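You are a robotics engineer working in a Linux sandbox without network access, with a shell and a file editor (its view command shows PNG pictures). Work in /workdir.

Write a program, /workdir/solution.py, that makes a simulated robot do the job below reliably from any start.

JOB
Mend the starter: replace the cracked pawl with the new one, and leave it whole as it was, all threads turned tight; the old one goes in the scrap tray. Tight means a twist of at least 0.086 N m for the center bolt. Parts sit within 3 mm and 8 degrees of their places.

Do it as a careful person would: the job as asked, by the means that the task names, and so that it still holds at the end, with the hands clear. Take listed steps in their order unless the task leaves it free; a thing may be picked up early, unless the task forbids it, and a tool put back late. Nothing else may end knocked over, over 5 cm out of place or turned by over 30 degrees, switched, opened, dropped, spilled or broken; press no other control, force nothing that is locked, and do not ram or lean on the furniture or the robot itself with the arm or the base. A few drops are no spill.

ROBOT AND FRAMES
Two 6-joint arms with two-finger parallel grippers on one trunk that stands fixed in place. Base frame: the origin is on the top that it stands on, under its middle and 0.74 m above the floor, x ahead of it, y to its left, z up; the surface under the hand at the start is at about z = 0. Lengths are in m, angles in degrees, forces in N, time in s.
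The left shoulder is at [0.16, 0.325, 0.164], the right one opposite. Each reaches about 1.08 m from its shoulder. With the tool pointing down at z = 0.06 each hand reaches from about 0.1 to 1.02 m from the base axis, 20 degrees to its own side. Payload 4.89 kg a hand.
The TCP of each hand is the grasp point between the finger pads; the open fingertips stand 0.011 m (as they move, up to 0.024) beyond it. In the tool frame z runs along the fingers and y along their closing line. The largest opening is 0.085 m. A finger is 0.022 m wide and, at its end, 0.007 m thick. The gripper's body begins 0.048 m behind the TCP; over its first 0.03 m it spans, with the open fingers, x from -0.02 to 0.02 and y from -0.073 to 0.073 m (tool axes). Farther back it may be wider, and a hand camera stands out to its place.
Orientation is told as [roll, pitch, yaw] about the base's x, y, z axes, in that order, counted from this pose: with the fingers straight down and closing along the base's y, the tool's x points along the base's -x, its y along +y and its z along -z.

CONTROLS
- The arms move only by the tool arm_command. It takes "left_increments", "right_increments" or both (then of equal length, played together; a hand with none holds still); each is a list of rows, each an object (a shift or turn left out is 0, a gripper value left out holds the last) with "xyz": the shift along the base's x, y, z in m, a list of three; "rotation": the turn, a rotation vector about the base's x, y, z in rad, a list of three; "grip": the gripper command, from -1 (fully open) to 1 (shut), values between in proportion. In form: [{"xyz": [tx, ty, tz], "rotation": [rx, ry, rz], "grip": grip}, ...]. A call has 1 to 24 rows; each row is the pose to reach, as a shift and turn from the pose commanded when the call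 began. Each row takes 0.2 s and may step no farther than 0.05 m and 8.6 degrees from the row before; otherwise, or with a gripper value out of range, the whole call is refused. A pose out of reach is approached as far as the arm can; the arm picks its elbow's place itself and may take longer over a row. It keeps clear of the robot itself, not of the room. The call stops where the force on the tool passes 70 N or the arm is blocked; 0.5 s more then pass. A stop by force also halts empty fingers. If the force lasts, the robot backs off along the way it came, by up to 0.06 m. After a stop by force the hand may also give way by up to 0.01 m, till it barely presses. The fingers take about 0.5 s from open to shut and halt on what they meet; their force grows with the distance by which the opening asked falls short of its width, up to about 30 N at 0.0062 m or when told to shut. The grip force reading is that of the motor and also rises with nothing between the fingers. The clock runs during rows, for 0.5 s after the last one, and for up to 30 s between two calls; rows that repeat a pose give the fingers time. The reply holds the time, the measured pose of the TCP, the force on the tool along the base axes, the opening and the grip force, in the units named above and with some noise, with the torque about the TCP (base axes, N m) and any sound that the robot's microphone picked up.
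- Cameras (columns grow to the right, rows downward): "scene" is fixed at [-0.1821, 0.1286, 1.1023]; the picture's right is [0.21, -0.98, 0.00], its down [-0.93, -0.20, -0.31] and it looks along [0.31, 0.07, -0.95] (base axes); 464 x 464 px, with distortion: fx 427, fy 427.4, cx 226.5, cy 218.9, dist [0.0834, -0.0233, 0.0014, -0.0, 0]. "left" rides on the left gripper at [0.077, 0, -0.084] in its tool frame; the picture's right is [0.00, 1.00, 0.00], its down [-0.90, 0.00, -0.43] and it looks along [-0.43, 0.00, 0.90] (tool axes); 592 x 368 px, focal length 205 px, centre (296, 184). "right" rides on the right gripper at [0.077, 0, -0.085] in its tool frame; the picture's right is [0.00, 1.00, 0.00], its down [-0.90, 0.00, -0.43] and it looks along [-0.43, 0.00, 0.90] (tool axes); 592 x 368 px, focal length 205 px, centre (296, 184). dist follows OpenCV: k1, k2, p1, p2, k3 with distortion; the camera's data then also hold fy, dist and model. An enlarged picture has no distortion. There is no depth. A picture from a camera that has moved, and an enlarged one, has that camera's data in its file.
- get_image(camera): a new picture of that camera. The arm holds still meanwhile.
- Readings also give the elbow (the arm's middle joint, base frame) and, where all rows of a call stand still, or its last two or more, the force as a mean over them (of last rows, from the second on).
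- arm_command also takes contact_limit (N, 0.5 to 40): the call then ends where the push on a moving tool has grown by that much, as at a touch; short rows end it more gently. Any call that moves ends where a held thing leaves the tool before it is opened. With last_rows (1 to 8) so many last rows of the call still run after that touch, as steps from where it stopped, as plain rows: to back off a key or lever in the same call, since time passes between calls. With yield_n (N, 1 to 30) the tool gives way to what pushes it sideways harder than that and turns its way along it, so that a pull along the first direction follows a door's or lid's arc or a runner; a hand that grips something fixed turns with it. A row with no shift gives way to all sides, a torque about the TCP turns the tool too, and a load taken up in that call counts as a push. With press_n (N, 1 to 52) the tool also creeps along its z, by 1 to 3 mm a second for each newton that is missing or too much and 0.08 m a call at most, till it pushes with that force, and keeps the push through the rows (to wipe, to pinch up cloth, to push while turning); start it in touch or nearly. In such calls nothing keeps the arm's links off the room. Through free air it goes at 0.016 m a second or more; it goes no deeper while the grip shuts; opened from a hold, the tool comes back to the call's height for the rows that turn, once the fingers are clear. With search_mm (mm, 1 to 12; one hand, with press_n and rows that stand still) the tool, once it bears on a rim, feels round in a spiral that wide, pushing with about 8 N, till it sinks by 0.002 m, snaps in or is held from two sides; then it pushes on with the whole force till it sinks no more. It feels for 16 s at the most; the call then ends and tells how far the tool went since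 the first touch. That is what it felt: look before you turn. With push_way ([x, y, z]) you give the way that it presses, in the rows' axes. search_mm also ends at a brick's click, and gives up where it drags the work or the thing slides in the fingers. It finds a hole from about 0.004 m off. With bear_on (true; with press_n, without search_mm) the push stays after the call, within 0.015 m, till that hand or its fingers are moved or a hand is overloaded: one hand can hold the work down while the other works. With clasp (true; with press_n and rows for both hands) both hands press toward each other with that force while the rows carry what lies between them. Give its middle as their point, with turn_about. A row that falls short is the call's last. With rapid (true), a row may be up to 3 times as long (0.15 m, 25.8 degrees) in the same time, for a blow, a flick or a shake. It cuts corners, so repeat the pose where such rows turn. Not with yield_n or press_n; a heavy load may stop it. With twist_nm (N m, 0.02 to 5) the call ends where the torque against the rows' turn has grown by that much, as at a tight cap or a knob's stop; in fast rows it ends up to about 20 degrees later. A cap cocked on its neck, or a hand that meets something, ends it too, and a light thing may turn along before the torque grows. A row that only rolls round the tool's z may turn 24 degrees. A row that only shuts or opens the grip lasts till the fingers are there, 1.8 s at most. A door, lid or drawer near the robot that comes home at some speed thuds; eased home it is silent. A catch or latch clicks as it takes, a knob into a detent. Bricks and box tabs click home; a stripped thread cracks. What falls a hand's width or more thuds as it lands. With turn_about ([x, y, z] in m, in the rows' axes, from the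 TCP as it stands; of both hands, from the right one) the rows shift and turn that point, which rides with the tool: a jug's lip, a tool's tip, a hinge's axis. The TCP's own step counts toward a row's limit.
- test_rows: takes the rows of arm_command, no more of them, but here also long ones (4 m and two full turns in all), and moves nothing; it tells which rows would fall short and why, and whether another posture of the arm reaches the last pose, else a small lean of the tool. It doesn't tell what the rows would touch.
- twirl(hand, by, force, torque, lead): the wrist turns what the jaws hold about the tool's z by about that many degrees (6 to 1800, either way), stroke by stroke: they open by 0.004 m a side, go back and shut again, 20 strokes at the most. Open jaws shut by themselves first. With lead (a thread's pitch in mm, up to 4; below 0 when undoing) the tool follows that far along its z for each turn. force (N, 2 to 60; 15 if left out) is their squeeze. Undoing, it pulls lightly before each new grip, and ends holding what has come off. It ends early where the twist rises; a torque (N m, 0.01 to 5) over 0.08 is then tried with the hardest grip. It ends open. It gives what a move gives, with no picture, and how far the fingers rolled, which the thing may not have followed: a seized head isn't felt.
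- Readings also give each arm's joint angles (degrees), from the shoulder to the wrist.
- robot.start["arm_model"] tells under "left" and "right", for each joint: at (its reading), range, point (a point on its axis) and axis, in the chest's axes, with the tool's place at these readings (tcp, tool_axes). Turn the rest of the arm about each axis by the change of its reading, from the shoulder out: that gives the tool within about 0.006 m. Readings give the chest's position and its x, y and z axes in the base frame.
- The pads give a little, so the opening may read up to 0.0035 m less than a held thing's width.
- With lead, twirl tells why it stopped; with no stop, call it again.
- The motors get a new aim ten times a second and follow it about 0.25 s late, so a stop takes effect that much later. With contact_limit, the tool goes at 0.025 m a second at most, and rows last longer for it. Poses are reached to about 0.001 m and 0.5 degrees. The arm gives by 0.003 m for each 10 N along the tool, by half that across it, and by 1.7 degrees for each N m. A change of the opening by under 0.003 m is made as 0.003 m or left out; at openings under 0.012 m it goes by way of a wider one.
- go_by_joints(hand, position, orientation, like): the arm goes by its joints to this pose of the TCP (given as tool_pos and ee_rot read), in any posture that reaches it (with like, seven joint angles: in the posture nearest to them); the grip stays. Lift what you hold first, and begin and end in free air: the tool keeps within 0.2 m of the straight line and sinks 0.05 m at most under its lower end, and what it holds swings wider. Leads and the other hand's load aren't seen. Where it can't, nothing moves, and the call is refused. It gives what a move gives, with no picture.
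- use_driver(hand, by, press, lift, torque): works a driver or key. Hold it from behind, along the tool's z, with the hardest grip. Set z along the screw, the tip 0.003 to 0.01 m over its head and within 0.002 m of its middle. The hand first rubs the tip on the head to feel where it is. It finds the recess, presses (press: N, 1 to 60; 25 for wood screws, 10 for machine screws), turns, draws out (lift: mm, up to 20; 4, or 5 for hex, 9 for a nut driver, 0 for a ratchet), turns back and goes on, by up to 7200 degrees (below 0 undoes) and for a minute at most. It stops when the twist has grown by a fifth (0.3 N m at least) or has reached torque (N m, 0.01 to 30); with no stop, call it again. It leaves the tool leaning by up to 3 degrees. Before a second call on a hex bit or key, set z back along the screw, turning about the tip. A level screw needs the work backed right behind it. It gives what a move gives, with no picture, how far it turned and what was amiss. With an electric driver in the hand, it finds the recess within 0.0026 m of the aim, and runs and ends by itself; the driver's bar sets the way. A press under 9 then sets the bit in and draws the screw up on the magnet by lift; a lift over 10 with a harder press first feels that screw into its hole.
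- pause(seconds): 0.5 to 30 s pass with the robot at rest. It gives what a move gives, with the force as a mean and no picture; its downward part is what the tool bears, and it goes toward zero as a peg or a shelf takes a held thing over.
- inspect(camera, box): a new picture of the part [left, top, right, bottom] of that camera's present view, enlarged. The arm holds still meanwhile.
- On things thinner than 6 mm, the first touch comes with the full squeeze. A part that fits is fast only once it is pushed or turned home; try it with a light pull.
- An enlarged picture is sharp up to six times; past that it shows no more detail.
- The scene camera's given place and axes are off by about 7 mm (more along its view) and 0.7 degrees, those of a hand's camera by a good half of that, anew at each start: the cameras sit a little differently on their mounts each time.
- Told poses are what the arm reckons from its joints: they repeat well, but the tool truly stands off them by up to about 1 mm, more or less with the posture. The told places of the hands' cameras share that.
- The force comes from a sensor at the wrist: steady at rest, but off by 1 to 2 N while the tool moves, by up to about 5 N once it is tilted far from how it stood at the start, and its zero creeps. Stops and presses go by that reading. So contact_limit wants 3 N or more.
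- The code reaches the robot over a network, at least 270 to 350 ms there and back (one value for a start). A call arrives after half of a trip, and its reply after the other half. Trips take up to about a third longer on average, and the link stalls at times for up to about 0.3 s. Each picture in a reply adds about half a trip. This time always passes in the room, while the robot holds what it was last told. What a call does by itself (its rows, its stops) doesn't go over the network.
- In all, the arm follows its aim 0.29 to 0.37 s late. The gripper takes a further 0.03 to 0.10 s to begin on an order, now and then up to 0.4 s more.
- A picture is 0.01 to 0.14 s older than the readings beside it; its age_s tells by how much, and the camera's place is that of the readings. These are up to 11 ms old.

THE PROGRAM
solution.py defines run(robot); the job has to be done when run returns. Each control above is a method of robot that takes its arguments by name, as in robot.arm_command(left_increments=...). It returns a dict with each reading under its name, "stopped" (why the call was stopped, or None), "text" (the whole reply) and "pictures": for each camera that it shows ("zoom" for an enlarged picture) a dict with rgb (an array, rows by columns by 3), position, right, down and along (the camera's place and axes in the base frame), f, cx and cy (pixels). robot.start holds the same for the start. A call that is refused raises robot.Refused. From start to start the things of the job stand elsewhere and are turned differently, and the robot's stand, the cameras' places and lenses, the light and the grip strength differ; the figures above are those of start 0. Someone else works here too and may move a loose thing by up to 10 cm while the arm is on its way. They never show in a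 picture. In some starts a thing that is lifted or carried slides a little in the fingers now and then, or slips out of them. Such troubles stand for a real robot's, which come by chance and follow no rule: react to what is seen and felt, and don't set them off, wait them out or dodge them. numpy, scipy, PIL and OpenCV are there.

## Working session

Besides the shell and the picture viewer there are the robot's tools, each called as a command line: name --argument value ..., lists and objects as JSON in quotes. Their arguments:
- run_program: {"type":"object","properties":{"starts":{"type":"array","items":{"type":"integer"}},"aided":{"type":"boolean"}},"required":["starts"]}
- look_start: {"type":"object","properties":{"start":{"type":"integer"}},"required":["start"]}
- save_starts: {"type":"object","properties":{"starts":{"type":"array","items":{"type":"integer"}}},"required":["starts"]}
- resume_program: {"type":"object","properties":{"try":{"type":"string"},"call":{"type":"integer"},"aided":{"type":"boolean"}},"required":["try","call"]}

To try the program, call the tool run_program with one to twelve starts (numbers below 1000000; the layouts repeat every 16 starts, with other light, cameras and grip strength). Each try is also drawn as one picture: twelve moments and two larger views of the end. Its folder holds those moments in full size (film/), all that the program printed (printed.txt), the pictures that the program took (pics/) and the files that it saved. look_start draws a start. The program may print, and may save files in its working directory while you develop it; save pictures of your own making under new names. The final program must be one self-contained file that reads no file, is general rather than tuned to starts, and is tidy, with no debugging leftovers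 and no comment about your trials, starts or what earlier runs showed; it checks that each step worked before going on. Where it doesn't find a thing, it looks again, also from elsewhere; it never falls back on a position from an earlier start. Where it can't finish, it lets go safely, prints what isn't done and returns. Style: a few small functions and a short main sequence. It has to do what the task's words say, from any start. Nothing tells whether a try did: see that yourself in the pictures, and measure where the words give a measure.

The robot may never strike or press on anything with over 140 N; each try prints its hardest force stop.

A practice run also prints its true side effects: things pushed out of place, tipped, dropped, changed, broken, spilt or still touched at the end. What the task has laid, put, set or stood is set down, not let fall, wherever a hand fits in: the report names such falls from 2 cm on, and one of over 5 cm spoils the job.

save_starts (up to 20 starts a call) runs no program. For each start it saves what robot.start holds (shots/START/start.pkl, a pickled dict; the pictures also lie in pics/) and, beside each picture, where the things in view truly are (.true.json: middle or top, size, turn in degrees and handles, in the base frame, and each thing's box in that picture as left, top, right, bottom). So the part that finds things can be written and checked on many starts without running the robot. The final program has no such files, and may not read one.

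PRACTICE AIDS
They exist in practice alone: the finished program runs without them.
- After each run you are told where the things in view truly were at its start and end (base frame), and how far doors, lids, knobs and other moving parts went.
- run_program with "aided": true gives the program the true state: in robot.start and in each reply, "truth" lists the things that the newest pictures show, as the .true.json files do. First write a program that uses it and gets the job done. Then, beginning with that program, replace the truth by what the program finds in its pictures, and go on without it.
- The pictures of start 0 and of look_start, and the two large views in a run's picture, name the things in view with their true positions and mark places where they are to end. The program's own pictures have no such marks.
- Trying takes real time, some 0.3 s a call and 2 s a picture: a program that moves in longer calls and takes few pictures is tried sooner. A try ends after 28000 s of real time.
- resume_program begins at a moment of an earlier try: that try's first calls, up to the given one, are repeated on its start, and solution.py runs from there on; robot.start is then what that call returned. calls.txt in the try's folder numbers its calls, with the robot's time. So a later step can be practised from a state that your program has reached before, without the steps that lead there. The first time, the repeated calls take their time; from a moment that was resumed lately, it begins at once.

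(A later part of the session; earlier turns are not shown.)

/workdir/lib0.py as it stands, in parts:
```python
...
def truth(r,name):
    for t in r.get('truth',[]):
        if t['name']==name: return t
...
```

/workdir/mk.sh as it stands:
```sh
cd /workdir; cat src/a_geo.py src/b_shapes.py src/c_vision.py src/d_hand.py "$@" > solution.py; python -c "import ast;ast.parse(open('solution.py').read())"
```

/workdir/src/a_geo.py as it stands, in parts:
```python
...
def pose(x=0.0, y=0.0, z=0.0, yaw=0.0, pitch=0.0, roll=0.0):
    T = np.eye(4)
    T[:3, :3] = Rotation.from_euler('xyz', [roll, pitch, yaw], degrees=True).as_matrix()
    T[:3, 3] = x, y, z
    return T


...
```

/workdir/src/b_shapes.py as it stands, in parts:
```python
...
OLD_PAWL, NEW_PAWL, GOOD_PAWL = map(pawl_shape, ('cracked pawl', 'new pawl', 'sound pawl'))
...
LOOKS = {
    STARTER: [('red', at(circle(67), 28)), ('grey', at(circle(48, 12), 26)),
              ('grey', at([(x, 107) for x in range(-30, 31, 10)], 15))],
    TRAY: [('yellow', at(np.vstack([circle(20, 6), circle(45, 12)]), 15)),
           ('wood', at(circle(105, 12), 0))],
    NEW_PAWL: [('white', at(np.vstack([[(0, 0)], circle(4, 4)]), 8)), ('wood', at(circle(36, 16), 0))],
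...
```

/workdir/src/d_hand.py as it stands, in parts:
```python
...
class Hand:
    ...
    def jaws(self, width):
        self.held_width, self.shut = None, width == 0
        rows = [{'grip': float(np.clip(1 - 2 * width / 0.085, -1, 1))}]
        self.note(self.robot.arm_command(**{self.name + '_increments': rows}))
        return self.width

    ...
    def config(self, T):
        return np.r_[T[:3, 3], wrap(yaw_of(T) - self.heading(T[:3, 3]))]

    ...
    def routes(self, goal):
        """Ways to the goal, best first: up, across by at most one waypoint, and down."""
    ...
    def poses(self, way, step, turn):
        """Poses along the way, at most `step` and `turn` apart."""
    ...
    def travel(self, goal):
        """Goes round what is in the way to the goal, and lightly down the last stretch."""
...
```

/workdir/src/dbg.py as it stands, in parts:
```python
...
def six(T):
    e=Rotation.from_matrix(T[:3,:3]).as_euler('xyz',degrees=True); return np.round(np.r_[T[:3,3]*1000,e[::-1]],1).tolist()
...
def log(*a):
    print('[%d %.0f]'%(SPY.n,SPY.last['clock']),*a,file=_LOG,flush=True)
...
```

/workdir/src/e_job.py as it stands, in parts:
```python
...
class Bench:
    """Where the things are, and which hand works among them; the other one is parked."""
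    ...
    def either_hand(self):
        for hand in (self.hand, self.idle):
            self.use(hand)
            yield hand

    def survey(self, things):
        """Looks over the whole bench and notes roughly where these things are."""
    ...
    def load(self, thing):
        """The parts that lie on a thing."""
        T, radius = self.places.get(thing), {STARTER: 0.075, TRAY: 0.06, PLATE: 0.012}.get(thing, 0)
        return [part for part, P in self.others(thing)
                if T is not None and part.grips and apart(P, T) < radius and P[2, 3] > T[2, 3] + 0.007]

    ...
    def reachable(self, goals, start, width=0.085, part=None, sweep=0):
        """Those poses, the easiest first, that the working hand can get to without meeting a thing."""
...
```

run_program --starts '[1,2,5,7,10,12,15,0]' --aided true

```text
start 1: the program ran to its end; ended at 371 s after 237 calls; force stops 0; side effects: none; picture: runs/026_start1/film.png
truly, at the start (base frame, m): recoil starter middle [0.16, 0.223, 0.027], turned -66.0 degrees; new pawl middle [-0.001, -0.098, 0.006], turned 67.0 degrees; starter pawl middle [0.166, 0.232, 0.032], turned 114.0 degrees; friction plate middle [0.145, 0.216, 0.044], turned -66.0 degrees; center bolt middle [0.145, 0.216, 0.053], turned -66.0 degrees; cracked pawl middle [0.124, 0.201, 0.032], turned -66.0 degrees; scrap top [0.135, -0.22, 0.004], turned -90.0 degrees; recoil starter leaflet middle [0.451, 0.035, 0.133], turned -83.0 degrees; oil filter middle [0.529, -0.24, 0.601], turned -92.0 degrees
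truly, at the end (base frame, m): recoil starter middle [0.16, 0.223, 0.027], turned -66.0 degrees; new pawl middle [0.175, -0.036, 0.006], turned -173.0 degrees; starter pawl middle [0.166, 0.232, 0.032], turned 114.0 degrees; friction plate middle [0.145, 0.216, 0.044], turned -66.0 degrees; center bolt middle [0.145, 0.216, 0.053], turned -66.0 degrees; cracked pawl middle [0.124, 0.201, 0.032], turned -66.0 degrees; scrap top [0.135, -0.22, 0.004], turned -90.0 degrees
90 90 | 0 0 | 90 90 | 0 0 | end 370.5 cpu 28

start 2: the program ran to its end; ended at 318 s after 191 calls; force stops 0; side effects: none; picture: runs/026_start2/film.png
truly, at the start (base frame, m): recoil starter middle [0.036, -0.176, 0.027], turned 99.0 degrees; new pawl middle [0.134, 0.11, 0.006], turned -21.0 degrees; starter pawl middle [0.028, -0.183, 0.032], turned -81.0 degrees; friction plate middle [0.052, -0.173, 0.044], turned 99.0 degrees; spacer washer middle [0.052, -0.173, 0.054], turned 99.0 degrees; center bolt middle [0.052, -0.173, 0.053], turned 99.0 degrees; cracked pawl middle [0.077, -0.164, 0.032], turned 99.0 degrees; scrap top [0.015, 0.22, 0.004], turned 90.0 degrees
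truly, at the end (base frame, m): recoil starter middle [0.036, -0.176, 0.027], turned 99.0 degrees; new pawl middle [0.176, 0.105, 0.007], turned -77.0 degrees; starter pawl middle [0.028, -0.183, 0.032], turned -81.0 degrees; friction plate middle [0.052, -0.173, 0.044], turned 99.0 degrees; center bolt middle [0.052, -0.173, 0.053], turned 99.0 degrees; cracked pawl middle [0.077, -0.164, 0.032], turned 99.0 degrees; scrap top [0.015, 0.22, 0.004], turned 90.0 degrees; scrap tray middle [0.015, 0.22, 0.015], turned 90.0 degrees
90 90 | 0 0 | 90 90 | there is no way for the arm
CRASH int(e); let_go(bench); bench.locate(P)
              ~~~~~~^^^^^^^
  File "solution.py", line 821, in let_go
    hand.rise(CLEAR_Z)
    ^^^^^^^^^
AttributeError: 'Hand' object has no attribute 'rise'

end 318.0 cpu 24

start 5: the program ran to its end; ended at 187 s after 110 calls; force stops 0; side effects: none; picture: runs/026_start5/film.png
truly, at the start (base frame, m): recoil starter middle [0.068, 0.161, 0.027], turned -104.0 degrees; new pawl middle [0.02, -0.143, 0.006], turned 173.0 degrees; starter pawl middle [0.078, 0.164, 0.032], turned 76.0 degrees; friction plate middle [0.052, 0.165, 0.044], turned -104.0 degrees; spacer washer middle [0.052, 0.165, 0.054], turned -104.0 degrees; center bolt middle [0.052, 0.165, 0.053], turned -104.0 degrees; cracked pawl middle [0.025, 0.165, 0.032], turned -104.0 degrees; scrap top [0.135, -0.22, 0.004], turned -90.0 degrees; recoil starter leaflet middle [0.395, 0.01, 0.133], turned -107.0 degrees
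truly, at the end (base frame, m): recoil starter middle [0.068, 0.161, 0.027], turned -104.0 degrees; new pawl middle [0.167, -0.042, 0.007], turned 137.0 degrees; starter pawl middle [0.078, 0.164, 0.032], turned 76.0 degrees; friction plate middle [0.052, 0.165, 0.044], turned -104.0 degrees; spacer washer middle [0.052, 0.165, 0.054], turned -104.0 degrees; center bolt middle [0.052, 0.165, 0.053], turned -104.0 degrees; cracked pawl middle [0.025, 0.165, 0.032], turned -104.0 degrees; scrap top [0.135, -0.22, 0.004], turned -90.0 degrees; scrap tray middle [0.135, -0.22, 0.015], turned -90.0 degrees; recoil starter leaflet middle [0.436, -0.005, 0.133], turned -104.0 degrees
90 90 | the new pawl is not where it was
CRASH int(e); let_go(bench); bench.locate(P)
              ~~~~~~^^^^^^^
  File "solution.py", line 821, in let_go
    hand.rise(CLEAR_Z)
    ^^^^^^^^^
AttributeError: 'Hand' object has no attribute 'rise'

end 187.3 cpu 18

start 7: the program ran to its end; ended at 366 s after 223 calls; force stops 0; side effects: none; picture: runs/026_start7/film.png
truly, at the start (base frame, m): recoil starter middle [0.043, -0.195, 0.027], turned 137.0 degrees; new pawl middle [0.242, -0.12, 0.006], turned -92.0 degrees; friction plate middle [0.054, -0.183, 0.044], turned 137.0 degrees; spacer washer middle [0.054, -0.183, 0.054], turned 137.0 degrees; center bolt middle [0.054, -0.183, 0.053], turned 137.0 degrees; cracked pawl middle [0.068, -0.16, 0.032], turned 137.0 degrees
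truly, at the end (base frame, m): recoil starter middle [0.043, -0.195, 0.027], turned 137.0 degrees; new pawl middle [0.196, -0.08, 0.006], turned 73.0 degrees; friction plate middle [0.054, -0.183, 0.044], turned 137.0 degrees; spacer washer middle [0.054, -0.183, 0.054], turned 137.0 degrees; center bolt middle [0.054, -0.183, 0.053], turned 137.0 degrees; cracked pawl middle [0.068, -0.16, 0.032], turned 137.0 degrees
90 90 | 0 0 | 90 90 | 0 0 | end 366.0 cpu 27

start 10: the program ran to its end; ended at 346 s after 275 calls; force stops 0; side effects: none; picture: runs/026_start10/film.png
truly, at the start (base frame, m): recoil starter middle [0.043, 0.2, 0.027], turned -88.0 degrees; new pawl middle [-0.122, 0.089, 0.006], turned 129.0 degrees; friction plate middle [0.026, 0.2, 0.044], turned -88.0 degrees; spacer washer middle [0.026, 0.2, 0.054], turned -88.0 degrees; center bolt middle [0.026, 0.2, 0.053], turned -88.0 degrees; cracked pawl middle [0.001, 0.193, 0.032], turned -88.0 degrees; scrap top [0.035, -0.17, 0.004], turned -90.0 degrees; recoil starter leaflet middle [0.319, 0.152, 0.133], turned -108.0 degrees; scrap tray middle [0.035, -0.17, 0.015], turned -90.0 degrees
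truly, at the end (base frame, m): recoil starter middle [0.043, 0.2, 0.027], turned -88.0 degrees; new pawl middle [-0.11, 0.149, 0.007], turned 45.0 degrees; friction plate middle [0.026, 0.2, 0.044], turned -88.0 degrees; spacer washer middle [0.026, 0.2, 0.054], turned -88.0 degrees; center bolt middle [0.026, 0.2, 0.053], turned -88.0 degrees; cracked pawl middle [0.001, 0.193, 0.032], turned -88.0 degrees; scrap top [0.035, -0.17, 0.004], turned -90.0 degrees; scrap tray middle [0.035, -0.17, 0.015], turned -90.0 degrees; recoil starter leaflet middle [0.319, 0.152, 0.133], turned -108.0 degrees
90 90 | 90 90 | the new pawl is not where it was
CRASH int(e); let_go(bench); bench.locate(P)
              ~~~~~~^^^^^^^
  File "solution.py", line 821, in let_go
    hand.rise(CLEAR_Z)
    ^^^^^^^^^
AttributeError: 'Hand' object has no attribute 'rise'

end 345.6 cpu 22

start 12: the program ran to its end; ended at 364 s after 208 calls; force stops 0; side effects: none; picture: runs/026_start12/film.png
truly, at the start (base frame, m): recoil starter middle [0.144, -0.146, 0.027], turned 86.0 degrees; new pawl middle [-0.009, -0.152, 0.006], turned 81.0 degrees; starter pawl middle [0.134, -0.151, 0.032], turned -94.0 degrees; friction plate middle [0.16, -0.147, 0.044], turned 86.0 degrees; spacer washer middle [0.16, -0.147, 0.054], turned 86.0 degrees; center bolt middle [0.16, -0.147, 0.053], turned 86.0 degrees; cracked pawl middle [0.187, -0.143, 0.032], turned 86.0 degrees; scrap top [0.015, 0.17, 0.004], turned 90.0 degrees
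truly, at the end (base frame, m): recoil starter middle [0.144, -0.146, 0.027], turned 86.0 degrees; new pawl middle [0.239, -0.047, 0.006], turned -140.0 degrees; starter pawl middle [0.134, -0.151, 0.032], turned -94.0 degrees; friction plate middle [0.16, -0.147, 0.044], turned 86.0 degrees; spacer washer middle [0.16, -0.147, 0.054], turned 86.0 degrees; center bolt middle [0.16, -0.147, 0.053], turned 86.0 degrees; cracked pawl middle [0.187, -0.143, 0.032], turned 86.0 degrees; scrap top [0.015, 0.17, 0.004], turned 90.0 degrees
90 90 | 0 0 | 90 90 | 0 0 | end 363.6 cpu 27

start 15: the program ran to its end; ended at 117 s after 79 calls; force stops 0; side effects: none; picture: runs/026_start15/film.png
truly, at the start (base frame, m): recoil starter middle [0.155, -0.177, 0.027], turned 142.0 degrees; new pawl middle [-0.008, -0.079, 0.006], turned 147.0 degrees; starter pawl middle [0.153, -0.188, 0.032], turned -38.0 degrees; friction plate middle [0.165, -0.164, 0.044], turned 142.0 degrees; spacer washer middle [0.165, -0.164, 0.054], turned 142.0 degrees; center bolt middle [0.165, -0.164, 0.053], turned 142.0 degrees; cracked pawl middle [0.176, -0.14, 0.032], turned 142.0 degrees; scrap top [0.015, 0.17, 0.004], turned 90.0 degrees
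truly, at the end (base frame, m): recoil starter middle [0.155, -0.177, 0.027], turned 142.0 degrees; new pawl middle [-0.008, -0.079, 0.006], turned 147.0 degrees; starter pawl middle [0.153, -0.188, 0.032], turned -38.0 degrees; friction plate middle [0.165, -0.164, 0.044], turned 142.0 degrees; spacer washer middle [0.165, -0.164, 0.054], turned 142.0 degrees; center bolt middle [0.165, -0.164, 0.053], turned 142.0 degrees; cracked pawl middle [0.176, -0.14, 0.032], turned 142.0 degrees; scrap top [0.015, 0.17, 0.004], turned 90.0 degrees; scrap tray middle [0.015, 0.17, 0.015], turned 90.0 degrees
CRASH an(bench,P,bench.free_spots(P)); pick(bench,P,way[0]); put(bench,way[1]); bench.see(P)
                                                        ~~~^^^
TypeError: 'NoneType' object is not subscriptable

end 113.0 cpu 14

start 0: the program ran to its end; ended at 290 s after 168 calls; force stops 0; side effects: none; picture: runs/026_start0/film.png
truly, at the start (base frame, m): recoil starter middle [0.184, 0.173, 0.027], turned -90.0 degrees; new pawl middle [0.146, 0.001, 0.006], turned 19.0 degrees; starter pawl middle [0.193, 0.179, 0.032], turned 90.0 degrees; friction plate middle [0.168, 0.173, 0.044], turned -90.0 degrees; center bolt middle [0.168, 0.173, 0.053], turned -90.0 degrees; cracked pawl middle [0.142, 0.167, 0.032], turned -90.0 degrees; scrap top [0.051, -0.122, 0.004], turned 2.0 degrees; recoil starter leaflet middle [0.499, 0.115, 0.133], turned -81.0 degrees
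truly, at the end (base frame, m): recoil starter middle [0.184, 0.173, 0.027], turned -90.0 degrees; new pawl middle [0.209, -0.058, 0.007], turned 67.0 degrees; starter pawl middle [0.193, 0.179, 0.032], turned 90.0 degrees; friction plate middle [0.168, 0.173, 0.044], turned -90.0 degrees; center bolt middle [0.168, 0.173, 0.053], turned -90.0 degrees; cracked pawl middle [0.142, 0.167, 0.032], turned -90.0 degrees; scrap top [0.051, -0.122, 0.004], turned 2.0 degrees; scrap tray middle [0.051, -0.122, 0.015], turned 2.0 degrees; recoil starter leaflet middle [0.499, 0.115, 0.133], turned -81.0 degrees
90 90 | 0 0 | 90 90 | a part slipped out of the fingers
CRASH int(e); let_go(bench); bench.locate(P)
              ~~~~~~^^^^^^^
  File "solution.py", line 821, in let_go
    hand.rise(CLEAR_Z)
    ^^^^^^^^^
AttributeError: 'Hand' object has no attribute 'rise'

end 290.3 cpu 24
```

```bash
cd /workdir; cat lg.sh; sh lg.sh 026_start5 0 400 170; echo; sh lg.sh 026_start15 60 400 170
```

```text
# usage: lg.sh run from_time to_time
awk -v a=$2 -v b=${3:-99999} '{t=$2+0} t>=a && t<=b' /workdir/runs/$1/log.txt | grep -v -e 'force on the tool changed' | sed 's/best_fit //; s/friction //; s/, / /g; s/ *$//' | cut -c1-${4:-170}
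[4 7] travel left [270.0 860.4 329.8 90.0] tw 10 crowd 0.0
[9 17] travel right [269.9 -860.0 330.0 -89.9] tw -10 crowd 0.0
[13 25] travel right [220.4 0.3 330.5 -89.9] tw -142 crowd 0.0
[16 28] v1 fingers 0.98 [215.5 0.1 333.2 -90.1 0.1 -0.3] |
[20 33] travel right [220.7 -0.1 330.2 -89.9] tw -142 crowd 0.0
[26 46] travel right [220.2 0.3 330.2 179.9] tw 128 crowd 0.0
[31 53] travel right [219.7 -0.2 330.0 90.0] tw 38 crowd 0.0
[38 70] travel right [82.1 144.2 125.5 -30.1] tw -104 crowd 0.0
[40 72] v2 starter 0.96 [51.3 164.8 0.3 -104.0 -0.0 0.2] | starter [68 161 27] y-104 t0;
[47 82] travel right [47.3 -144.0 125.0 0.1] tw -64 crowd 0.0
[49 84] v3 new pawl 1.00 [19.9 -141.2 6.1 161.6 0.0 0.2] | pawl [20 -143 6] y173 t0;
[56 97] travel right [20.0 -141.0 46.4 71.6] tw 2 crowd 0.0
[58 98] v4 new pawl 0.85 [19.7 -141.0 6.2 161.3 -0.0 0.1] | pawl [20 -143 6] y173 t0;
[60 103] feel left 0.6 at [19.5 -140.4 24.4 71.1 -0.1 0.3] F [-0.1 -0.1 1.1]
[61 105] jaws 43.9 gf 42.7
[62 108] feel left 0.5 at [19.4 -140.8 46.3 71.1 0.1 0.1] F [0.1 -0.1 0.0]
[66 116] travel right [85.0 -89.6 46.7 116.7] tw 55 crowd 0.2
[67 120] feel left 2.2 at [85.1 -89.4 24.5 116.7 -0.1 -0.0] F [0.5 0.1 0.9]
[71 124] v5 new pawl 0.96 [85.3 -90.2 6.2 -152.8 -0.0 -0.0] | pawl [87 -91 6] y-141 t0;
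[73 124] flip [85.3 -90.2 24.5 117.2 0.0 0.0] [176.3 -35.5 21.8 42.2 58.0 -0.0]
[78 133] travel right [85.4 -90.5 46.7 117.2] tw 55 crowd 0.1
[80 134] v6 new pawl 0.97 [85.3 -90.1 6.3 -152.8 0.0 -0.0] | pawl [87 -91 6] y-141 t0;
[82 139] feel left 0.2 at [85.3 -90.0 24.8 117.2 -0.2 -0.2] F [0.2 -0.3 0.3]
[83 141] jaws 43.9 gf 42.7
[84 144] feel left 0.3 at [85.1 -90.3 46.8 117.2 -0.2 -0.2] F [0.4 -0.5 -0.3]
[88 155] travel right [176.5 -35.4 43.7 41.9] tw -12 crowd 0.5
[89 159] feel left 1.5 at [175.7 -35.1 21.2 42.0 58.2 -0.1] F [0.0 -0.4 -0.2]
[97 169] travel right [194.1 -28.0 125.6 30.1] tw -22 crowd 0.0
[99 171] v7 new pawl 0.87 [166.2 -42.4 8.8 137.9 -6.7 -90.0] | pawl [167 -42 7] y137 t90;
[101 171] flip [166.2 -42.4 24.4 47.9 0.0 0.0] [172.8 -36.4 21.0 122.9 58.0 0.0]
[106 183] travel right [166.2 -42.7 46.0 47.9] tw -7 crowd 1.8
[108 184] v8 new pawl 0.72 [166.9 -41.6 8.9 134.5 -6.8 -90.1] | pawl [167 -42 7] y137 t90;
[108 184] TROUBLE the new pawl is not where it was bolt [52 165 53] y-104 t0; washer [52 165 54] y-104 t0; plate [52 165 44] y-104 t0; pawl [167 -42 7] y137 t90; pawl [25
[110 187] Traceback (most recent call last):
  File "solution.py" line 1098 in exp
    pick(bench,P,way[0]); put(bench,way[1]); T=bench.locate(P)
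    ~~~~^^^^^^^^^^^^^^^^
  File "solution.py" line 759 in pick
    raise Trouble(f'the {part.name} is not where it was')
<run_path>.Trouble: the new pawl is not where it was

During handling of the above exception another exception occurred:

Traceback (most recent call last):
  File "solution.py" line 1083 in run
    try: globals().get('exp',_run)(SPY)
         ~~~~~~~~~~~~~~~~~~~~~~~~~^^^^^
  File "solution.py" line 1101 in exp
    print(e); let_go(bench); bench.locate(P)
              ~~~~~~^^^^^^^
  File "solution.py" line 821 in let_go
    hand.rise(CLEAR_Z)
    ^^^^^^^^^
AttributeError: 'Hand' object has no attribute 'rise'


[38 72] travel left [183.2 -137.3 124.8 60.1] tw 124 crowd 0.0
[40 73] v2 starter 0.97 [164.8 -163.9 0.2 142.1 -0.1 -0.1] | starter [155 -177 27] y142 t0;
[46 76] route NONE left [5.5 -114.3 125.0 -60.0]
[51 85] travel left [18.1 -102.0 125.4 -29.9] tw 50 crowd 12.6
[53 87] v3 new pawl 0.98 [-6.8 -77.8 6.1 136.3 -0.0 -0.1] | pawl [-8 -79 6] y147 t0;
[57 87] route NONE left [-6.8 -77.8 24.4 46.3]
[61 87] route NONE left [-6.8 -77.8 24.4 -133.7]
[65 104] travel left [270.3 860.1 330.3 90.0] tw 10 crowd 0.0
[68 110] travel right [219.7 0.5 330.3 -89.9] tw -142 crowd 0.0
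[71 113] v4 fingers 1.00 [223.0 2.7 326.5 -90.1 0.0 -0.0] |
[75 113] route NONE right [-6.8 -77.8 24.4 46.3]
[79 113] route NONE right [-6.8 -77.8 24.4 -133.7]
[79 113] Traceback (most recent call last):
```

View /workdir/runs/026_start5/film.png

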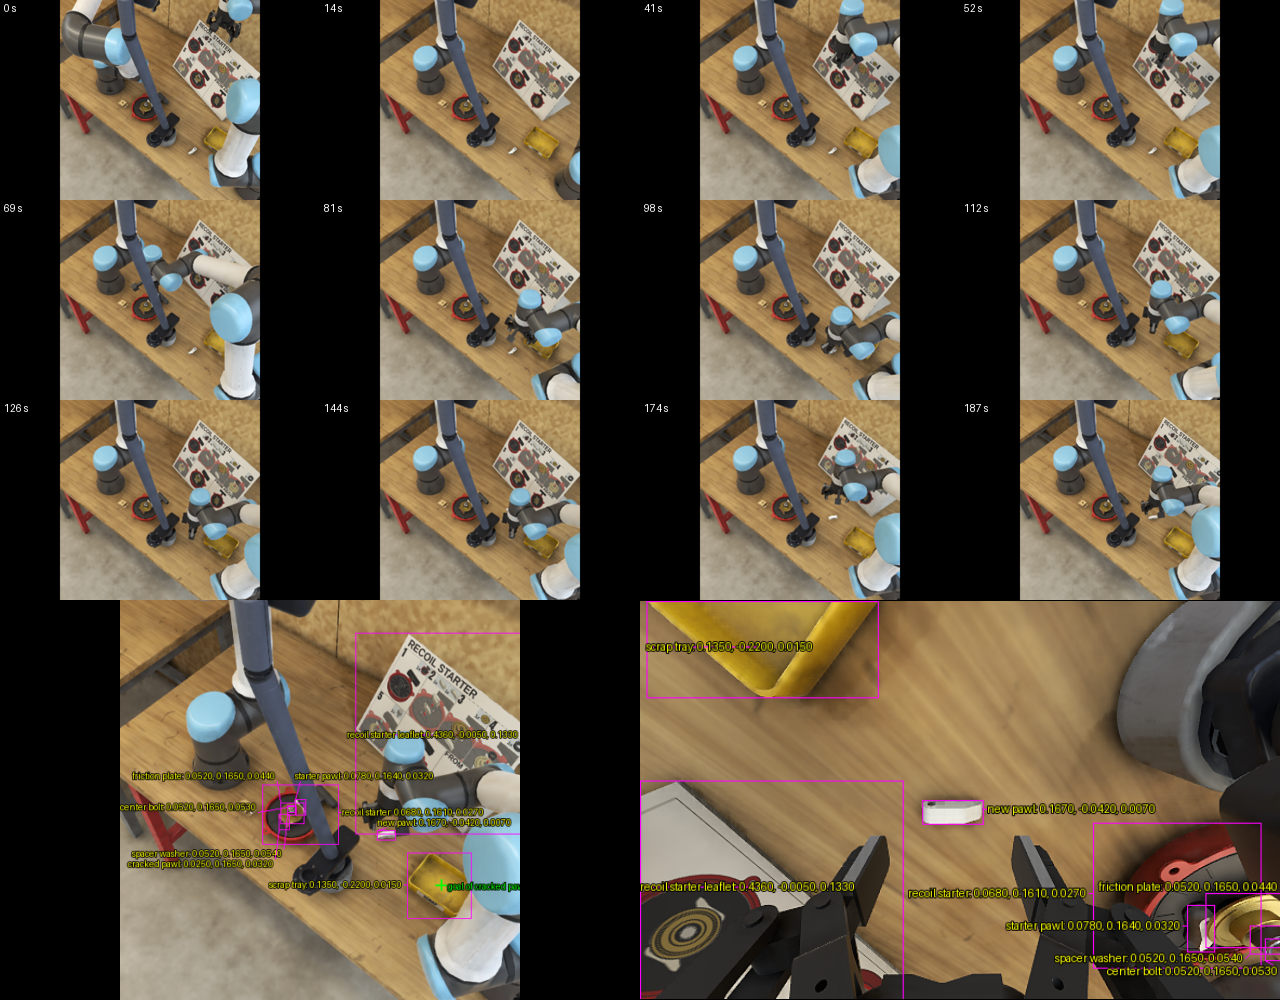

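```bash
cd /workdir; ls runs/026_start5/film runs/026_start5/pics | head -50; cat mont.py; python - <<'E'
import pickle,glob
for f in sorted(glob.glob('runs/026_start5/v*.pkl')):
    d=pickle.load(open(f,'rb')); t=d['truth'].get('recoil starter leaflet'); print(f,t and (t['centre'],t['yaw']))
E
cut -c1-150 runs/026_start5/calls.txt | sed -n 25,50p
```

```text
runs/026_start5/film:
00_0s.png
01_14s.png
02_41s.png
03_52s.png
04_69s.png
05_81s.png
06_98s.png
07_112s.png
08_126s.png
09_144s.png
10_174s.png
11_187s.png

runs/026_start5/pics:
000_left.json
000_left.png
000_right.json
000_right.png
000_scene.json
000_scene.png
012_zoom.json
012_zoom.png
019_zoom.json
019_zoom.png
026_zoom.json
026_zoom.png
034_zoom.json
034_zoom.png
040_zoom.json
040_zoom.png
049_zoom.json
049_zoom.png
052_zoom.json
052_zoom.png
060_zoom.json
060_zoom.png
072_zoom.json
072_zoom.png
088_zoom.json
088_zoom.png
099_zoom.json
099_zoom.png
121_zoom.json
121_zoom.png
132_zoom.json
132_zoom.png
import sys,cv2,numpy as np
# usage: mont.py out cols scale files...
out=sys.argv[1]; cols=int(sys.argv[2]); sc=float(sys.argv[3]); fs=sys.argv[4:]
ims=[]
for f in fs:
    im=cv2.imread(f); im=cv2.resize(im,None,fx=sc,fy=sc,interpolation=cv2.INTER_CUBIC if sc>1 else cv2.INTER_AREA)
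    cv2.putText(im,'/'.join(f.split('/')[-3:]).replace('pics/',''),(4,14),0,0.45,(0,255,0),1); ims.append(im)
h=max(i.shape[0] for i in ims); w=max(i.shape[1] for i in ims)
rows=(len(ims)+cols-1)//cols
m=np.zeros((rows*h,cols*w,3),np.uint8)
for k,i in enumerate(ims):
    m[k//cols*h:k//cols*h+i.shape[0],k%cols*w:k%cols*w+i.shape[1]]=i
cv2.imwrite(out,m)
runs/026_start5/v001.pkl ([0.395, 0.01, 0.133], -107.0)
runs/026_start5/v002.pkl ([0.395, 0.01, 0.133], -107.0)
runs/026_start5/v003.pkl ([0.395, 0.01, 0.133], -107.0)
runs/026_start5/v004.pkl ([0.395, 0.01, 0.133], -107.0)
runs/026_start5/v005.pkl ([0.395, 0.01, 0.133], -107.0)
runs/026_start5/v006.pkl ([0.395, 0.01, 0.133], -107.0)
runs/026_start5/v007.pkl ([0.436, -0.005, 0.133], -104.0)
runs/026_start5/v008.pkl ([0.436, -0.005, 0.133], -104.0)
25 44.8 s arm_command
26 46.0 s arm_command
27 47.4 s pause
28 47.8 s inspect
29 48.3 s test_rows
30 51.8 s arm_command
31 53.1 s arm_command
32 54.5 s pause
33 54.9 s inspect
34 62.4 s test_rows
35 64.2 s arm_command
36 64.5 s test_rows
37 69.1 s arm_command
38 70.3 s arm_command
39 71.7 s pause
40 72.0 s inspect
41 75.2 s pause
42 75.6 s inspect
43 76.0 s test_rows
44 77.2 s arm_command
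45 77.6 s test_rows
46 81.0 s arm_command
47 82.2 s arm_command
48 83.5 s pause
49 83.8 s inspect
50 87.2 s test_rows
```

```bash
cd /workdir; sh lg.sh 026_start2 265 320 150 | head -20; echo; sh lg.sh 026_start10 60 346 150 | grep -v feel | head -70; echo; sh lg.sh 026_start0 250 300 200 | head -14
```

```text
[159 270] travel left [269.8 859.9 329.7 90.0] tw 10 crowd 0.0
[162 276] travel right [219.6 0.3 329.7 -90.2] tw -142 crowd 0.0
[165 279] v12 fingers 0.95 [215.7 -0.2 331.2 -90.7 -0.2 -0.0] |
[167 279] flip [179.2 102.5 24.5 147.4 0.0 0.0] [191.9 104.1 21.0 102.4 58.0 0.0]
[173 294] travel right [179.2 102.4 46.1 147.5] tw 85 crowd 0.0
[175 295] v13 new pawl 1.00 [179.2 103.0 9.0 -122.6 -6.6 -90.3] | pawl [180 103 7] y-123 t90;
[177 300] feel left 0.4 at [178.9 103.0 24.8 147.5 0.2 -0.1] F [-0.2 0.0 -0.2]
[178 302] jaws 44.0 gf 38.7
[179 305] feel left 0.6 at [179.7 103.4 46.7 147.5 0.0 0.0] F [-0.1 0.2 -1.2]
[183 305] route NONE right [191.9 104.1 43.0 102.4]
[183 305] TROUBLE there is no way for the arm bolt [52 -173 53] y99 t0; washer [52 -173 54] y99 t0; plate [52 -173 44] y99 t0; pawl [180 103 28] y-123
[188 314] travel right [175.4 104.6 29.5 -167.3] tw 129 crowd 0.0
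[189 316] feel left 5.4 at [175.5 104.7 25.4 -167.3 0.2 0.1] F [0.4 0.9 0.2]
[191 318] Traceback (most recent call last):

[37 70] travel right [64.8 181.1 125.5 -30.0] tw -107 crowd 0.0
[39 72] v2 starter 0.97 [26.6 199.4 -0.2 -88.0 0.0 -0.1] | starter [43 200 27] y-88 t0;
[45 75] route NONE right [-102.5 114.3 125.0 60.0]
[49 75] route NONE right [-89.7 101.5 125.0 30.0]
[53 75] route NONE right [-120.0 119.0 125.0 90.0]
[57 75] route NONE right [-137.5 114.3 125.0 120.0]
[61 75] route NONE right [-150.3 101.5 125.0 150.0]
[65 75] route NONE right [-85.0 84.0 125.0 0.0]
[69 75] route NONE right [-155.0 84.0 125.0 180.0]
[73 75] route NONE right [-89.7 66.5 125.0 -30.0]
[77 97] travel right [270.3 -860.5 330.1 -90.2] tw -10 crowd 0.0
[80 104] travel left [220.3 -0.6 329.5 89.9] tw 142 crowd 0.0
[83 107] v3 fingers 0.98 [221.2 2.0 328.1 90.0 -0.4 0.4] |
[91 129] travel left [-102.6 113.7 125.1 60.1] tw 156 crowd 5.4
[93 131] v4 new pawl 0.98 [-120.3 90.4 6.0 117.3 -0.0 -0.0] | pawl [-122 89 6] y129 t0;
[100 143] travel left [-120.1 90.9 46.7 27.2] tw 125 crowd 15.8
[102 144] v5 new pawl 0.91 [-120.0 90.7 6.1 117.3 -0.0 -0.2] | pawl [-122 89 6] y129 t0;
[105 152] jaws 44.0 gf 25.0
[110 164] travel left [-109.7 134.5 46.3 -47.6] tw 50 crowd 0.0
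[115 171] v6 new pawl 0.93 [-109.9 134.9 6.1 42.8 -0.1 -0.4] | pawl [-112 136 6] y54 t0;
[120 171] route NONE left [-108.4 132.0 21.8 -92.2]
[124 171] route NONE left [-123.4 132.0 21.8 -92.2]
[128 171] route NONE left [-108.4 147.0 21.8 -92.2]
[132 171] route NONE left [-93.4 132.0 21.8 -92.2]
[136 171] route NONE left [-123.4 117.0 21.8 -92.2]
[140 171] route NONE left [-119.6 141.2 21.8 -122.2]
[144 171] route NONE left [-93.4 162.0 21.8 -92.2]
[148 171] route NONE left [-78.4 132.0 21.8 -92.2]
[150 171] flip [-109.9 134.9 24.5 132.8 0.0 0.0] [-111.0 151.3 24.1 177.8 58.0 0.0]
[156 199] travel left [-110.0 134.8 46.8 132.8] tw -130 crowd 2.5
[158 200] v7 new pawl 0.98 [-110.0 134.8 6.1 42.8 -0.0 -0.1] | pawl [-112 136 6] y54 t0;
[161 207] jaws 44.0 gf 25.2
[166 219] travel left [-110.6 151.0 46.2 177.9] tw -84 crowd 0.0
[175 234] travel left [-130.3 151.3 124.3 -179.9] tw -78 crowd 0.0
[177 235] v8 new pawl 0.98 [-99.0 149.8 8.8 90.3 -6.7 -89.9] | pawl [-99 149 7] y90 t90;
[182 235] route NONE left [-96.2 136.6 21.0 -74.7]
[186 235] route NONE left [-111.2 136.6 21.0 -74.7]
[190 235] route NONE left [-126.2 136.6 21.0 -74.7]
[194 235] route NONE left [-81.2 121.6 21.0 -74.7]
[198 235] route NONE left [-104.7 131.5 21.0 -104.7]
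[202 235] route NONE left [-119.7 131.5 21.0 -104.7]
[206 235] route NONE left [-134.7 131.5 21.0 -104.7]
[210 235] route NONE left [-89.7 116.5 21.0 -104.7]
[215 265] travel left [270.1 859.6 329.9 90.0] tw 10 crowd 0.0
[219 265] route NONE right [-99.0 149.8 24.4 0.3]
[219 265] no flip plan
[223 265] route NONE right [-99.0 149.8 24.4 0.3]
[227 265] route NONE right [-99.0 149.8 24.4 -179.7]
[229 265] flip [-99.0 149.8 24.4 0.3 0.0 0.0] [-110.0 150.0 24.4 -44.7 0.0 0.0]
[235 286] travel left [-98.8 149.2 46.4 0.3] tw 96 crowd 0.1
[237 287] v9 new pawl 0.99 [-98.9 149.6 8.9 90.6 -6.6 -90.3] | pawl [-99 149 7] y90 t90;
[240 294] jaws 44.0 gf 24.8
[245 305] travel left [-109.9 149.8 46.5 -44.5] tw 53 crowd 0.0
[253 318] travel left [-74.9 149.7 125.2 -0.1] tw 90 crowd 0.1
[255 320] v10 new pawl 0.98 [-109.9 149.3 8.8 -135.0 -6.8 -90.0] | pawl [-110 149 7] y45 t90;
[260 320] route NONE left [-126.6 155.2 21.0 180.0]
[264 320] route NONE left [-126.6 170.2 21.0 180.0]
[265 320] flip [-109.9 149.3 24.4 135.0 0.0 0.0] [-119.5 148.2 21.0 -150.0 58.0 0.0]
[271 341] travel left [-109.9 149.2 46.4 134.9] tw -128 crowd 0.6
[273 342] v11 new pawl 0.58 [-109.2 150.0 8.9 -137.1 -6.8 -90.1] | pawl [-110 149 7] y45 t90;
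[273 342] TROUBLE the new pawl is not where it was bolt [26 200 53] y-88 t0; washer [26 200 54] y-88 t0; plate [26 200 44] y-88 t0; pawl [-110 149 7] 
[275 346] Traceback (most recent call last):

[150 258] travel left [184.9 -32.0 124.4 -150.0] tw -92 crowd 0.0
[152 259] v10 new pawl 0.95 [213.3 -19.5 4.8 -47.2 8.5 90.0] | pawl [213 -19 7] y-47 t90;
[154 259] flip [213.3 -19.5 24.4 42.8 0.0 0.0] [221.5 -45.9 21.0 -2.2 58.0 -0.0]
[160 276] travel left [213.8 -19.9 46.4 43.0] tw 97 crowd 0.0
[162 278] v11 new pawl 1.00 [213.2 -19.9 4.8 -47.3 8.7 90.2] | pawl [213 -19 7] y-47 t90;
[164 282] feel left 0.3 at [213.2 -19.7 24.6 42.5 -0.3 -0.1] F [-0.8 -0.2 0.6]
[165 284] jaws 42.7 gf 29.8
[166 288]    stop: stopped in row 11 (left hand): the held thing left the tool; the commanded pose is now the measured one
[166 288] TROUBLE a part slipped out of the fingers bolt [168 173 53] y-90 t0; washer [168 173 54] y-90 t0; plate [168 173 44] y-90 t0; pawl [209 -58 7] y67 t90; pawl [142 167 32] y-90 t0;
[168 290] Traceback (most recent call last):
```

```bash
cd /workdir; cat > e8.py <<'E'
def exp(robot):
    bench=Bench(robot); bench.places.clear(); bench.survey(list(LOOKS))
    P=bench.places[NEW_PAWL]; log('pawl',six(P))
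    t=SPY.truth['new pawl']['centre']
    for hand in bench.either_hand():
        st=next(iter(bench.reachable([pose(t[0]+0.06,t[1]+0.06*np.sign(t[1]),0.125,y) for y in range(0,360,30)],hand.pose)),None)
        if st is None: log('no station',hand.name); continue
        hand.travel(st)
        for w in (0.085,0.056,0.03):
            hand.jaws(w)
            for lean in (0,8,16):
                out=''
                for yaw in range(-180,180,15):
                    away=np.degrees(np.arctan2(t[1],t[0]))
                    G=pose(t[0],t[1],0.0244,away)@pose(pitch=lean)@pose(yaw=yaw-away)
                    if abs(hand.config(G)[3])>162: out+='.'; continue
                    way=hand.routes(G)[0]
                    rows=hand.rows(hand.poses(way,0.16,45)[-20:]+[G])
                    txt=robot.test_rows(**rows)['text']
                    ok='every row is in reach' in txt
                    out+='O' if ok else 'x'
                    if not ok and lean==0 and w==0.056: log(yaw,txt[:330].replace('\n',' '))
                log(hand.name,w,lean,out); print(hand.name,w,lean,out)
E
sed -i 's/    hand.rise(CLEAR_Z)/    hand.go(above(hand.pose, max(CLEAR_Z - hand.pose[2, 3], 0)))/' src/e_job.py
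sh mk.sh src/e_job.py src/dbg.py e8.py
```

```text
(no output)
```

run_program --starts '[15,10]' --aided true

```text
start 15: the program ran to its end; ended at 250 s after 453 calls; force stops 0; side effects: none; picture: runs/027_start15/film.png
truly, at the start (base frame, m): recoil starter middle [0.155, -0.177, 0.027], turned 142.0 degrees; new pawl middle [-0.008, -0.079, 0.006], turned 147.0 degrees; starter pawl middle [0.153, -0.188, 0.032], turned -38.0 degrees; friction plate middle [0.165, -0.164, 0.044], turned 142.0 degrees; spacer washer middle [0.165, -0.164, 0.054], turned 142.0 degrees; center bolt middle [0.165, -0.164, 0.053], turned 142.0 degrees; cracked pawl middle [0.176, -0.14, 0.032], turned 142.0 degrees; scrap top [0.015, 0.17, 0.004], turned 90.0 degrees
truly, at the end (base frame, m): recoil starter middle [0.155, -0.177, 0.027], turned 142.0 degrees; new pawl middle [-0.008, -0.079, 0.006], turned 147.0 degrees; starter pawl middle [0.153, -0.188, 0.032], turned -38.0 degrees; friction plate middle [0.165, -0.164, 0.044], turned 142.0 degrees; spacer washer middle [0.165, -0.164, 0.054], turned 142.0 degrees; center bolt middle [0.165, -0.164, 0.053], turned 142.0 degrees; cracked pawl middle [0.176, -0.14, 0.032], turned 142.0 degrees; scrap top [0.015, 0.17, 0.004], turned 90.0 degrees; recoil starter leaflet middle [-0.191, -0.03, 0.133], turned 99.0 degrees; scrap tray middle [0.015, 0.17, 0.015], turned 90.0 degrees
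left 0.085 0 xxxxxxxxxxxxxxxxxx..xxxx
left 0.085 8 xxxxxxxxxxxxxxxxxx..xxxx
left 0.085 16 xxxxxxxxxxxxxxxxxx..xxxx
left 0.056 0 xxxxxxxxxxxxxxxxxx..xxxx
left 0.056 8 xxxxxxxxxxxxxxxxxx..xxxx
left 0.056 16 xxxxxxxxxxxxxxxxxx..xxxx
left 0.03 0 xxxxxxxxxxxxxxxxxx..xxxx
left 0.03 8 xxxxxxxxxxxxxxxxxx..xxxx
left 0.03 16 xxxxxxxxxxxxxxxxxx..xxxx
right 0.085 0 xxxxO..xxxxxxxxxOOOOxxxx
right 0.085 8 xxxxO..xxxxxxxxxOOOOxxxx
right 0.085 16 xxxxO..xxxxxxxxxOOOOxxxx
right 0.056 0 xxxxO..xxxxxxxxxOOOOxxxx
right 0.056 8 xxxxO..xxxxxxxxxOOOOxxxx
right 0.056 16 xxxxO..xxxxxxxxxOOOOxxxx
right 0.03 0 xxxxO..xxxxxxxxxOOOOxxxx
right 0.03 8 xxxxO..xxxxxxxxxOOOOxxxx
right 0.03 16 xxxxO..xxxxxxxxxOOOOxxxx
end 224.9 cpu 18

start 10: the program ran to its end; ended at 183 s after 280 calls; force stops 0; side effects: none; picture: runs/027_start10/film.png
truly, at the start (base frame, m): recoil starter middle [0.043, 0.2, 0.027], turned -88.0 degrees; new pawl middle [-0.122, 0.089, 0.006], turned 129.0 degrees; friction plate middle [0.026, 0.2, 0.044], turned -88.0 degrees; spacer washer middle [0.026, 0.2, 0.054], turned -88.0 degrees; center bolt middle [0.026, 0.2, 0.053], turned -88.0 degrees; cracked pawl middle [0.001, 0.193, 0.032], turned -88.0 degrees; scrap top [0.035, -0.17, 0.004], turned -90.0 degrees; recoil starter leaflet middle [0.319, 0.152, 0.133], turned -108.0 degrees; scrap tray middle [0.035, -0.17, 0.015], turned -90.0 degrees
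truly, at the end (base frame, m): recoil starter middle [0.043, 0.2, 0.027], turned -88.0 degrees; new pawl middle [-0.122, 0.089, 0.006], turned 129.0 degrees; starter pawl middle [0.052, 0.206, 0.032], turned 92.0 degrees; friction plate middle [0.026, 0.2, 0.044], turned -88.0 degrees; spacer washer middle [0.026, 0.2, 0.054], turned -88.0 degrees; center bolt middle [0.026, 0.2, 0.053], turned -88.0 degrees; cracked pawl middle [0.001, 0.193, 0.032], turned -88.0 degrees; scrap top [0.035, -0.17, 0.004], turned -90.0 degrees; scrap tray middle [0.035, -0.17, 0.015], turned -90.0 degrees; recoil starter leaflet middle [0.319, 0.152, 0.133], turned -108.0 degrees
left 0.085 0 OOOOOOOOOOOOOOOOO..OOOOO
left 0.085 8 OOOOOOOOOOOOOOOOO..OOOOO
left 0.085 16 OOOOOOOOOOOOOOOOO..OOOOO
left 0.056 0 OOOOOOOOOOOOOOOOO..OOOOO
left 0.056 8 OOOOOOOOOOOOOOOOO..OOOOO
left 0.056 16 OOOOOOOOOOOOOOOOO..OOOOO
left 0.03 0 OOOOOOOOOOOOOOOOO..OOOOO
left 0.03 8 OOOOOOOOOOOOOOOOO..OOOOO
left 0.03 16 OOOOOOOOOOOOOOOOO..OOOOO
end 157.9 cpu 13
```

```bash
cd /workdir; grep -v -e travel -e best_fit runs/027_start15/log.txt | cut -c1-400 | awk 'NR%3==1' | head -20; python mont.py m.png 3 0.9 runs/026_start15/film/11*.png runs/027_start15/film/05*.png runs/027_start15/film/11*.png; ls runs/026_start15/pics
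```

```text
[33 54] pawl [-12.0, -84.0, 0.0, 0.0, 0.0, 0.0]
[104 68] left 0.085 16 xxxxxxxxxxxxxxxxxx..xxxx
[108 94] -150 left hand would fall short: row 2, 3, 4, 5 (row 2: the arm would meet the robot's body; short by 0.033 m and 12.0 degrees; no clear posture reaches the last pose from here)
[111 94] -105 left hand would fall short: row 2, 3, 4, 5 (row 2: the arm would meet the robot's body; short by 0.033 m and 14.0 degrees; no clear posture reaches the last pose from here; it does with the tool turned by [4.0, 14.0, 0.0] degrees about the base axes)
[114 94] -60 left hand would fall short: row 3, 4, 5, 6 (row 3: the arm would meet the robot's body; short by 0.04 m and 3.0 degrees; no clear posture reaches the last pose from here; it does with the tool turned by [26.0, 15.0, 0.0] degrees about the base axes)
[117 94] -15 left hand would fall short: row 4, 5, 6, 7 (row 4: the arm would meet the robot's body; short by 0.033 m and 2.0 degrees; no clear posture reaches the last pose from here)
[120 94] 30 left hand would fall short: row 5, 6, 7, 8 (row 5: the arm would meet the robot's body; short by 0.033 m and 8.0 degrees; no clear posture reaches the last pose from here)
[123 94] 75 left hand would fall short: row 6, 7, 8, 9 (row 6: the arm would meet the robot's body; short by 0.033 m and 2.0 degrees; no clear posture reaches the last pose from here; it does with the tool turned by [4.0, 14.0, 0.0] degrees about the base axes)
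[126 94] 150 left hand would fall short: row 3, 4, 5, 6 (row 3: the arm would meet the robot's body; short by 0.032 m and 2.0 degrees; no clear posture reaches the last pose from here)
[149 94] left 0.056 8 xxxxxxxxxxxxxxxxxx..xxxx
[216 120] left 0.03 8 xxxxxxxxxxxxxxxxxx..xxxx
[297 173] right 0.085 8 xxxxO..xxxxxxxxxOOOOxxxx
[322 199] -165 right hand would fall short: row 6, 7, 8, 9 (row 6: the arm would meet the robot's body; short by 0.011 m and 2.0 degrees; no clear posture reaches the last pose from here)
[326 199] -75 right hand would fall short: row 3, 4, 5, 6 (row 3: the arm would meet the robot's body; short by 0.036 m and 23.0 degrees; no clear posture reaches the last pose from here; it does with the tool turned by [13.0, -8.0, 0.0] degrees about the base axes)
[329 199] -30 right hand would fall short: row 3, 4, 5 (row 3: the arm would meet the robot's body; short by 0.051 m and 0.0 degrees; no clear posture reaches the last pose from here)
[332 199] 15 right hand would fall short: row 2, 3, 4, 5 (row 2: the arm would meet the robot's body; short by 0.009 m and 1.0 degrees; no clear posture reaches the last pose from here)
[339 199] 120 right hand would fall short: row 5, 6, 7 (row 5: the arm would meet the robot's body; short by 0.006 m and 0.0 degrees; no clear posture reaches the last pose from here; it does with the tool turned by [7.0, -13.0, 0.0] degrees about the base axes)
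[342 199] 165 right hand would fall short: row 6, 7, 8 (row 6: the arm would meet the robot's body; short by 0.088 m and 0.0 degrees; no clear posture reaches the last pose from here)
[386 199] right 0.056 16 xxxxO..xxxxxxxxxOOOOxxxx
[453 225] right 0.03 16 xxxxO..xxxxxxxxxOOOOxxxx
000_left.json
000_left.png
000_right.json
000_right.png
000_scene.json
000_scene.png
012_zoom.json
012_zoom.png
019_zoom.json
019_zoom.png
026_zoom.json
026_zoom.png
034_zoom.json
034_zoom.png
040_zoom.json
040_zoom.png
049_zoom.json
049_zoom.png
052_zoom.json
052_zoom.png
064_zoom.json
064_zoom.png
086_zoom.json
086_zoom.png
```

View /workdir/runs/027_start15/film.png

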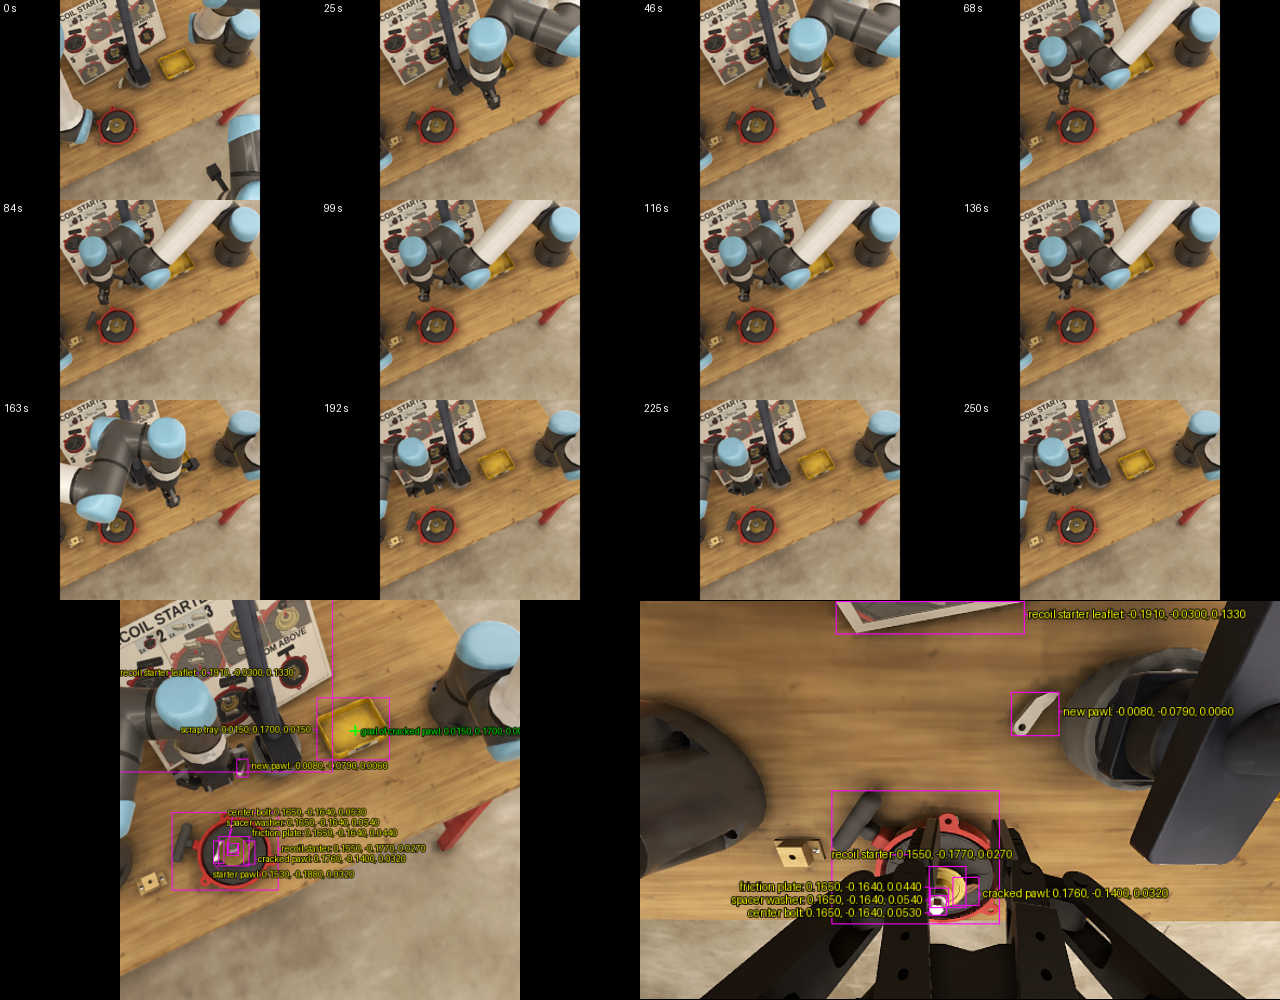

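```bash
cd /workdir; cat sv.py | head -30; python sv.py 026_start5 2 1 7 8; cp m.png m2.png; python sv.py 026_start10 2 1 10 11; python - <<'E'
import cv2,numpy as np
a=cv2.imread('m.png');b=cv2.imread('m2.png');w=max(a.shape[1],b.shape[1])
cv2.imwrite('m.png',np.vstack([np.pad(i,((0,0),(0,w-i.shape[1]),(0,0))) for i in (b,a)]))
E
```

```text
from dev import *
import sys
a=sys.argv[1:]; e='-n' not in a; a=[x for x in a if x!='-n']
showv(a[0],[int(x) for x in a[3:]],int(a[1]),float(a[2]),e)
```

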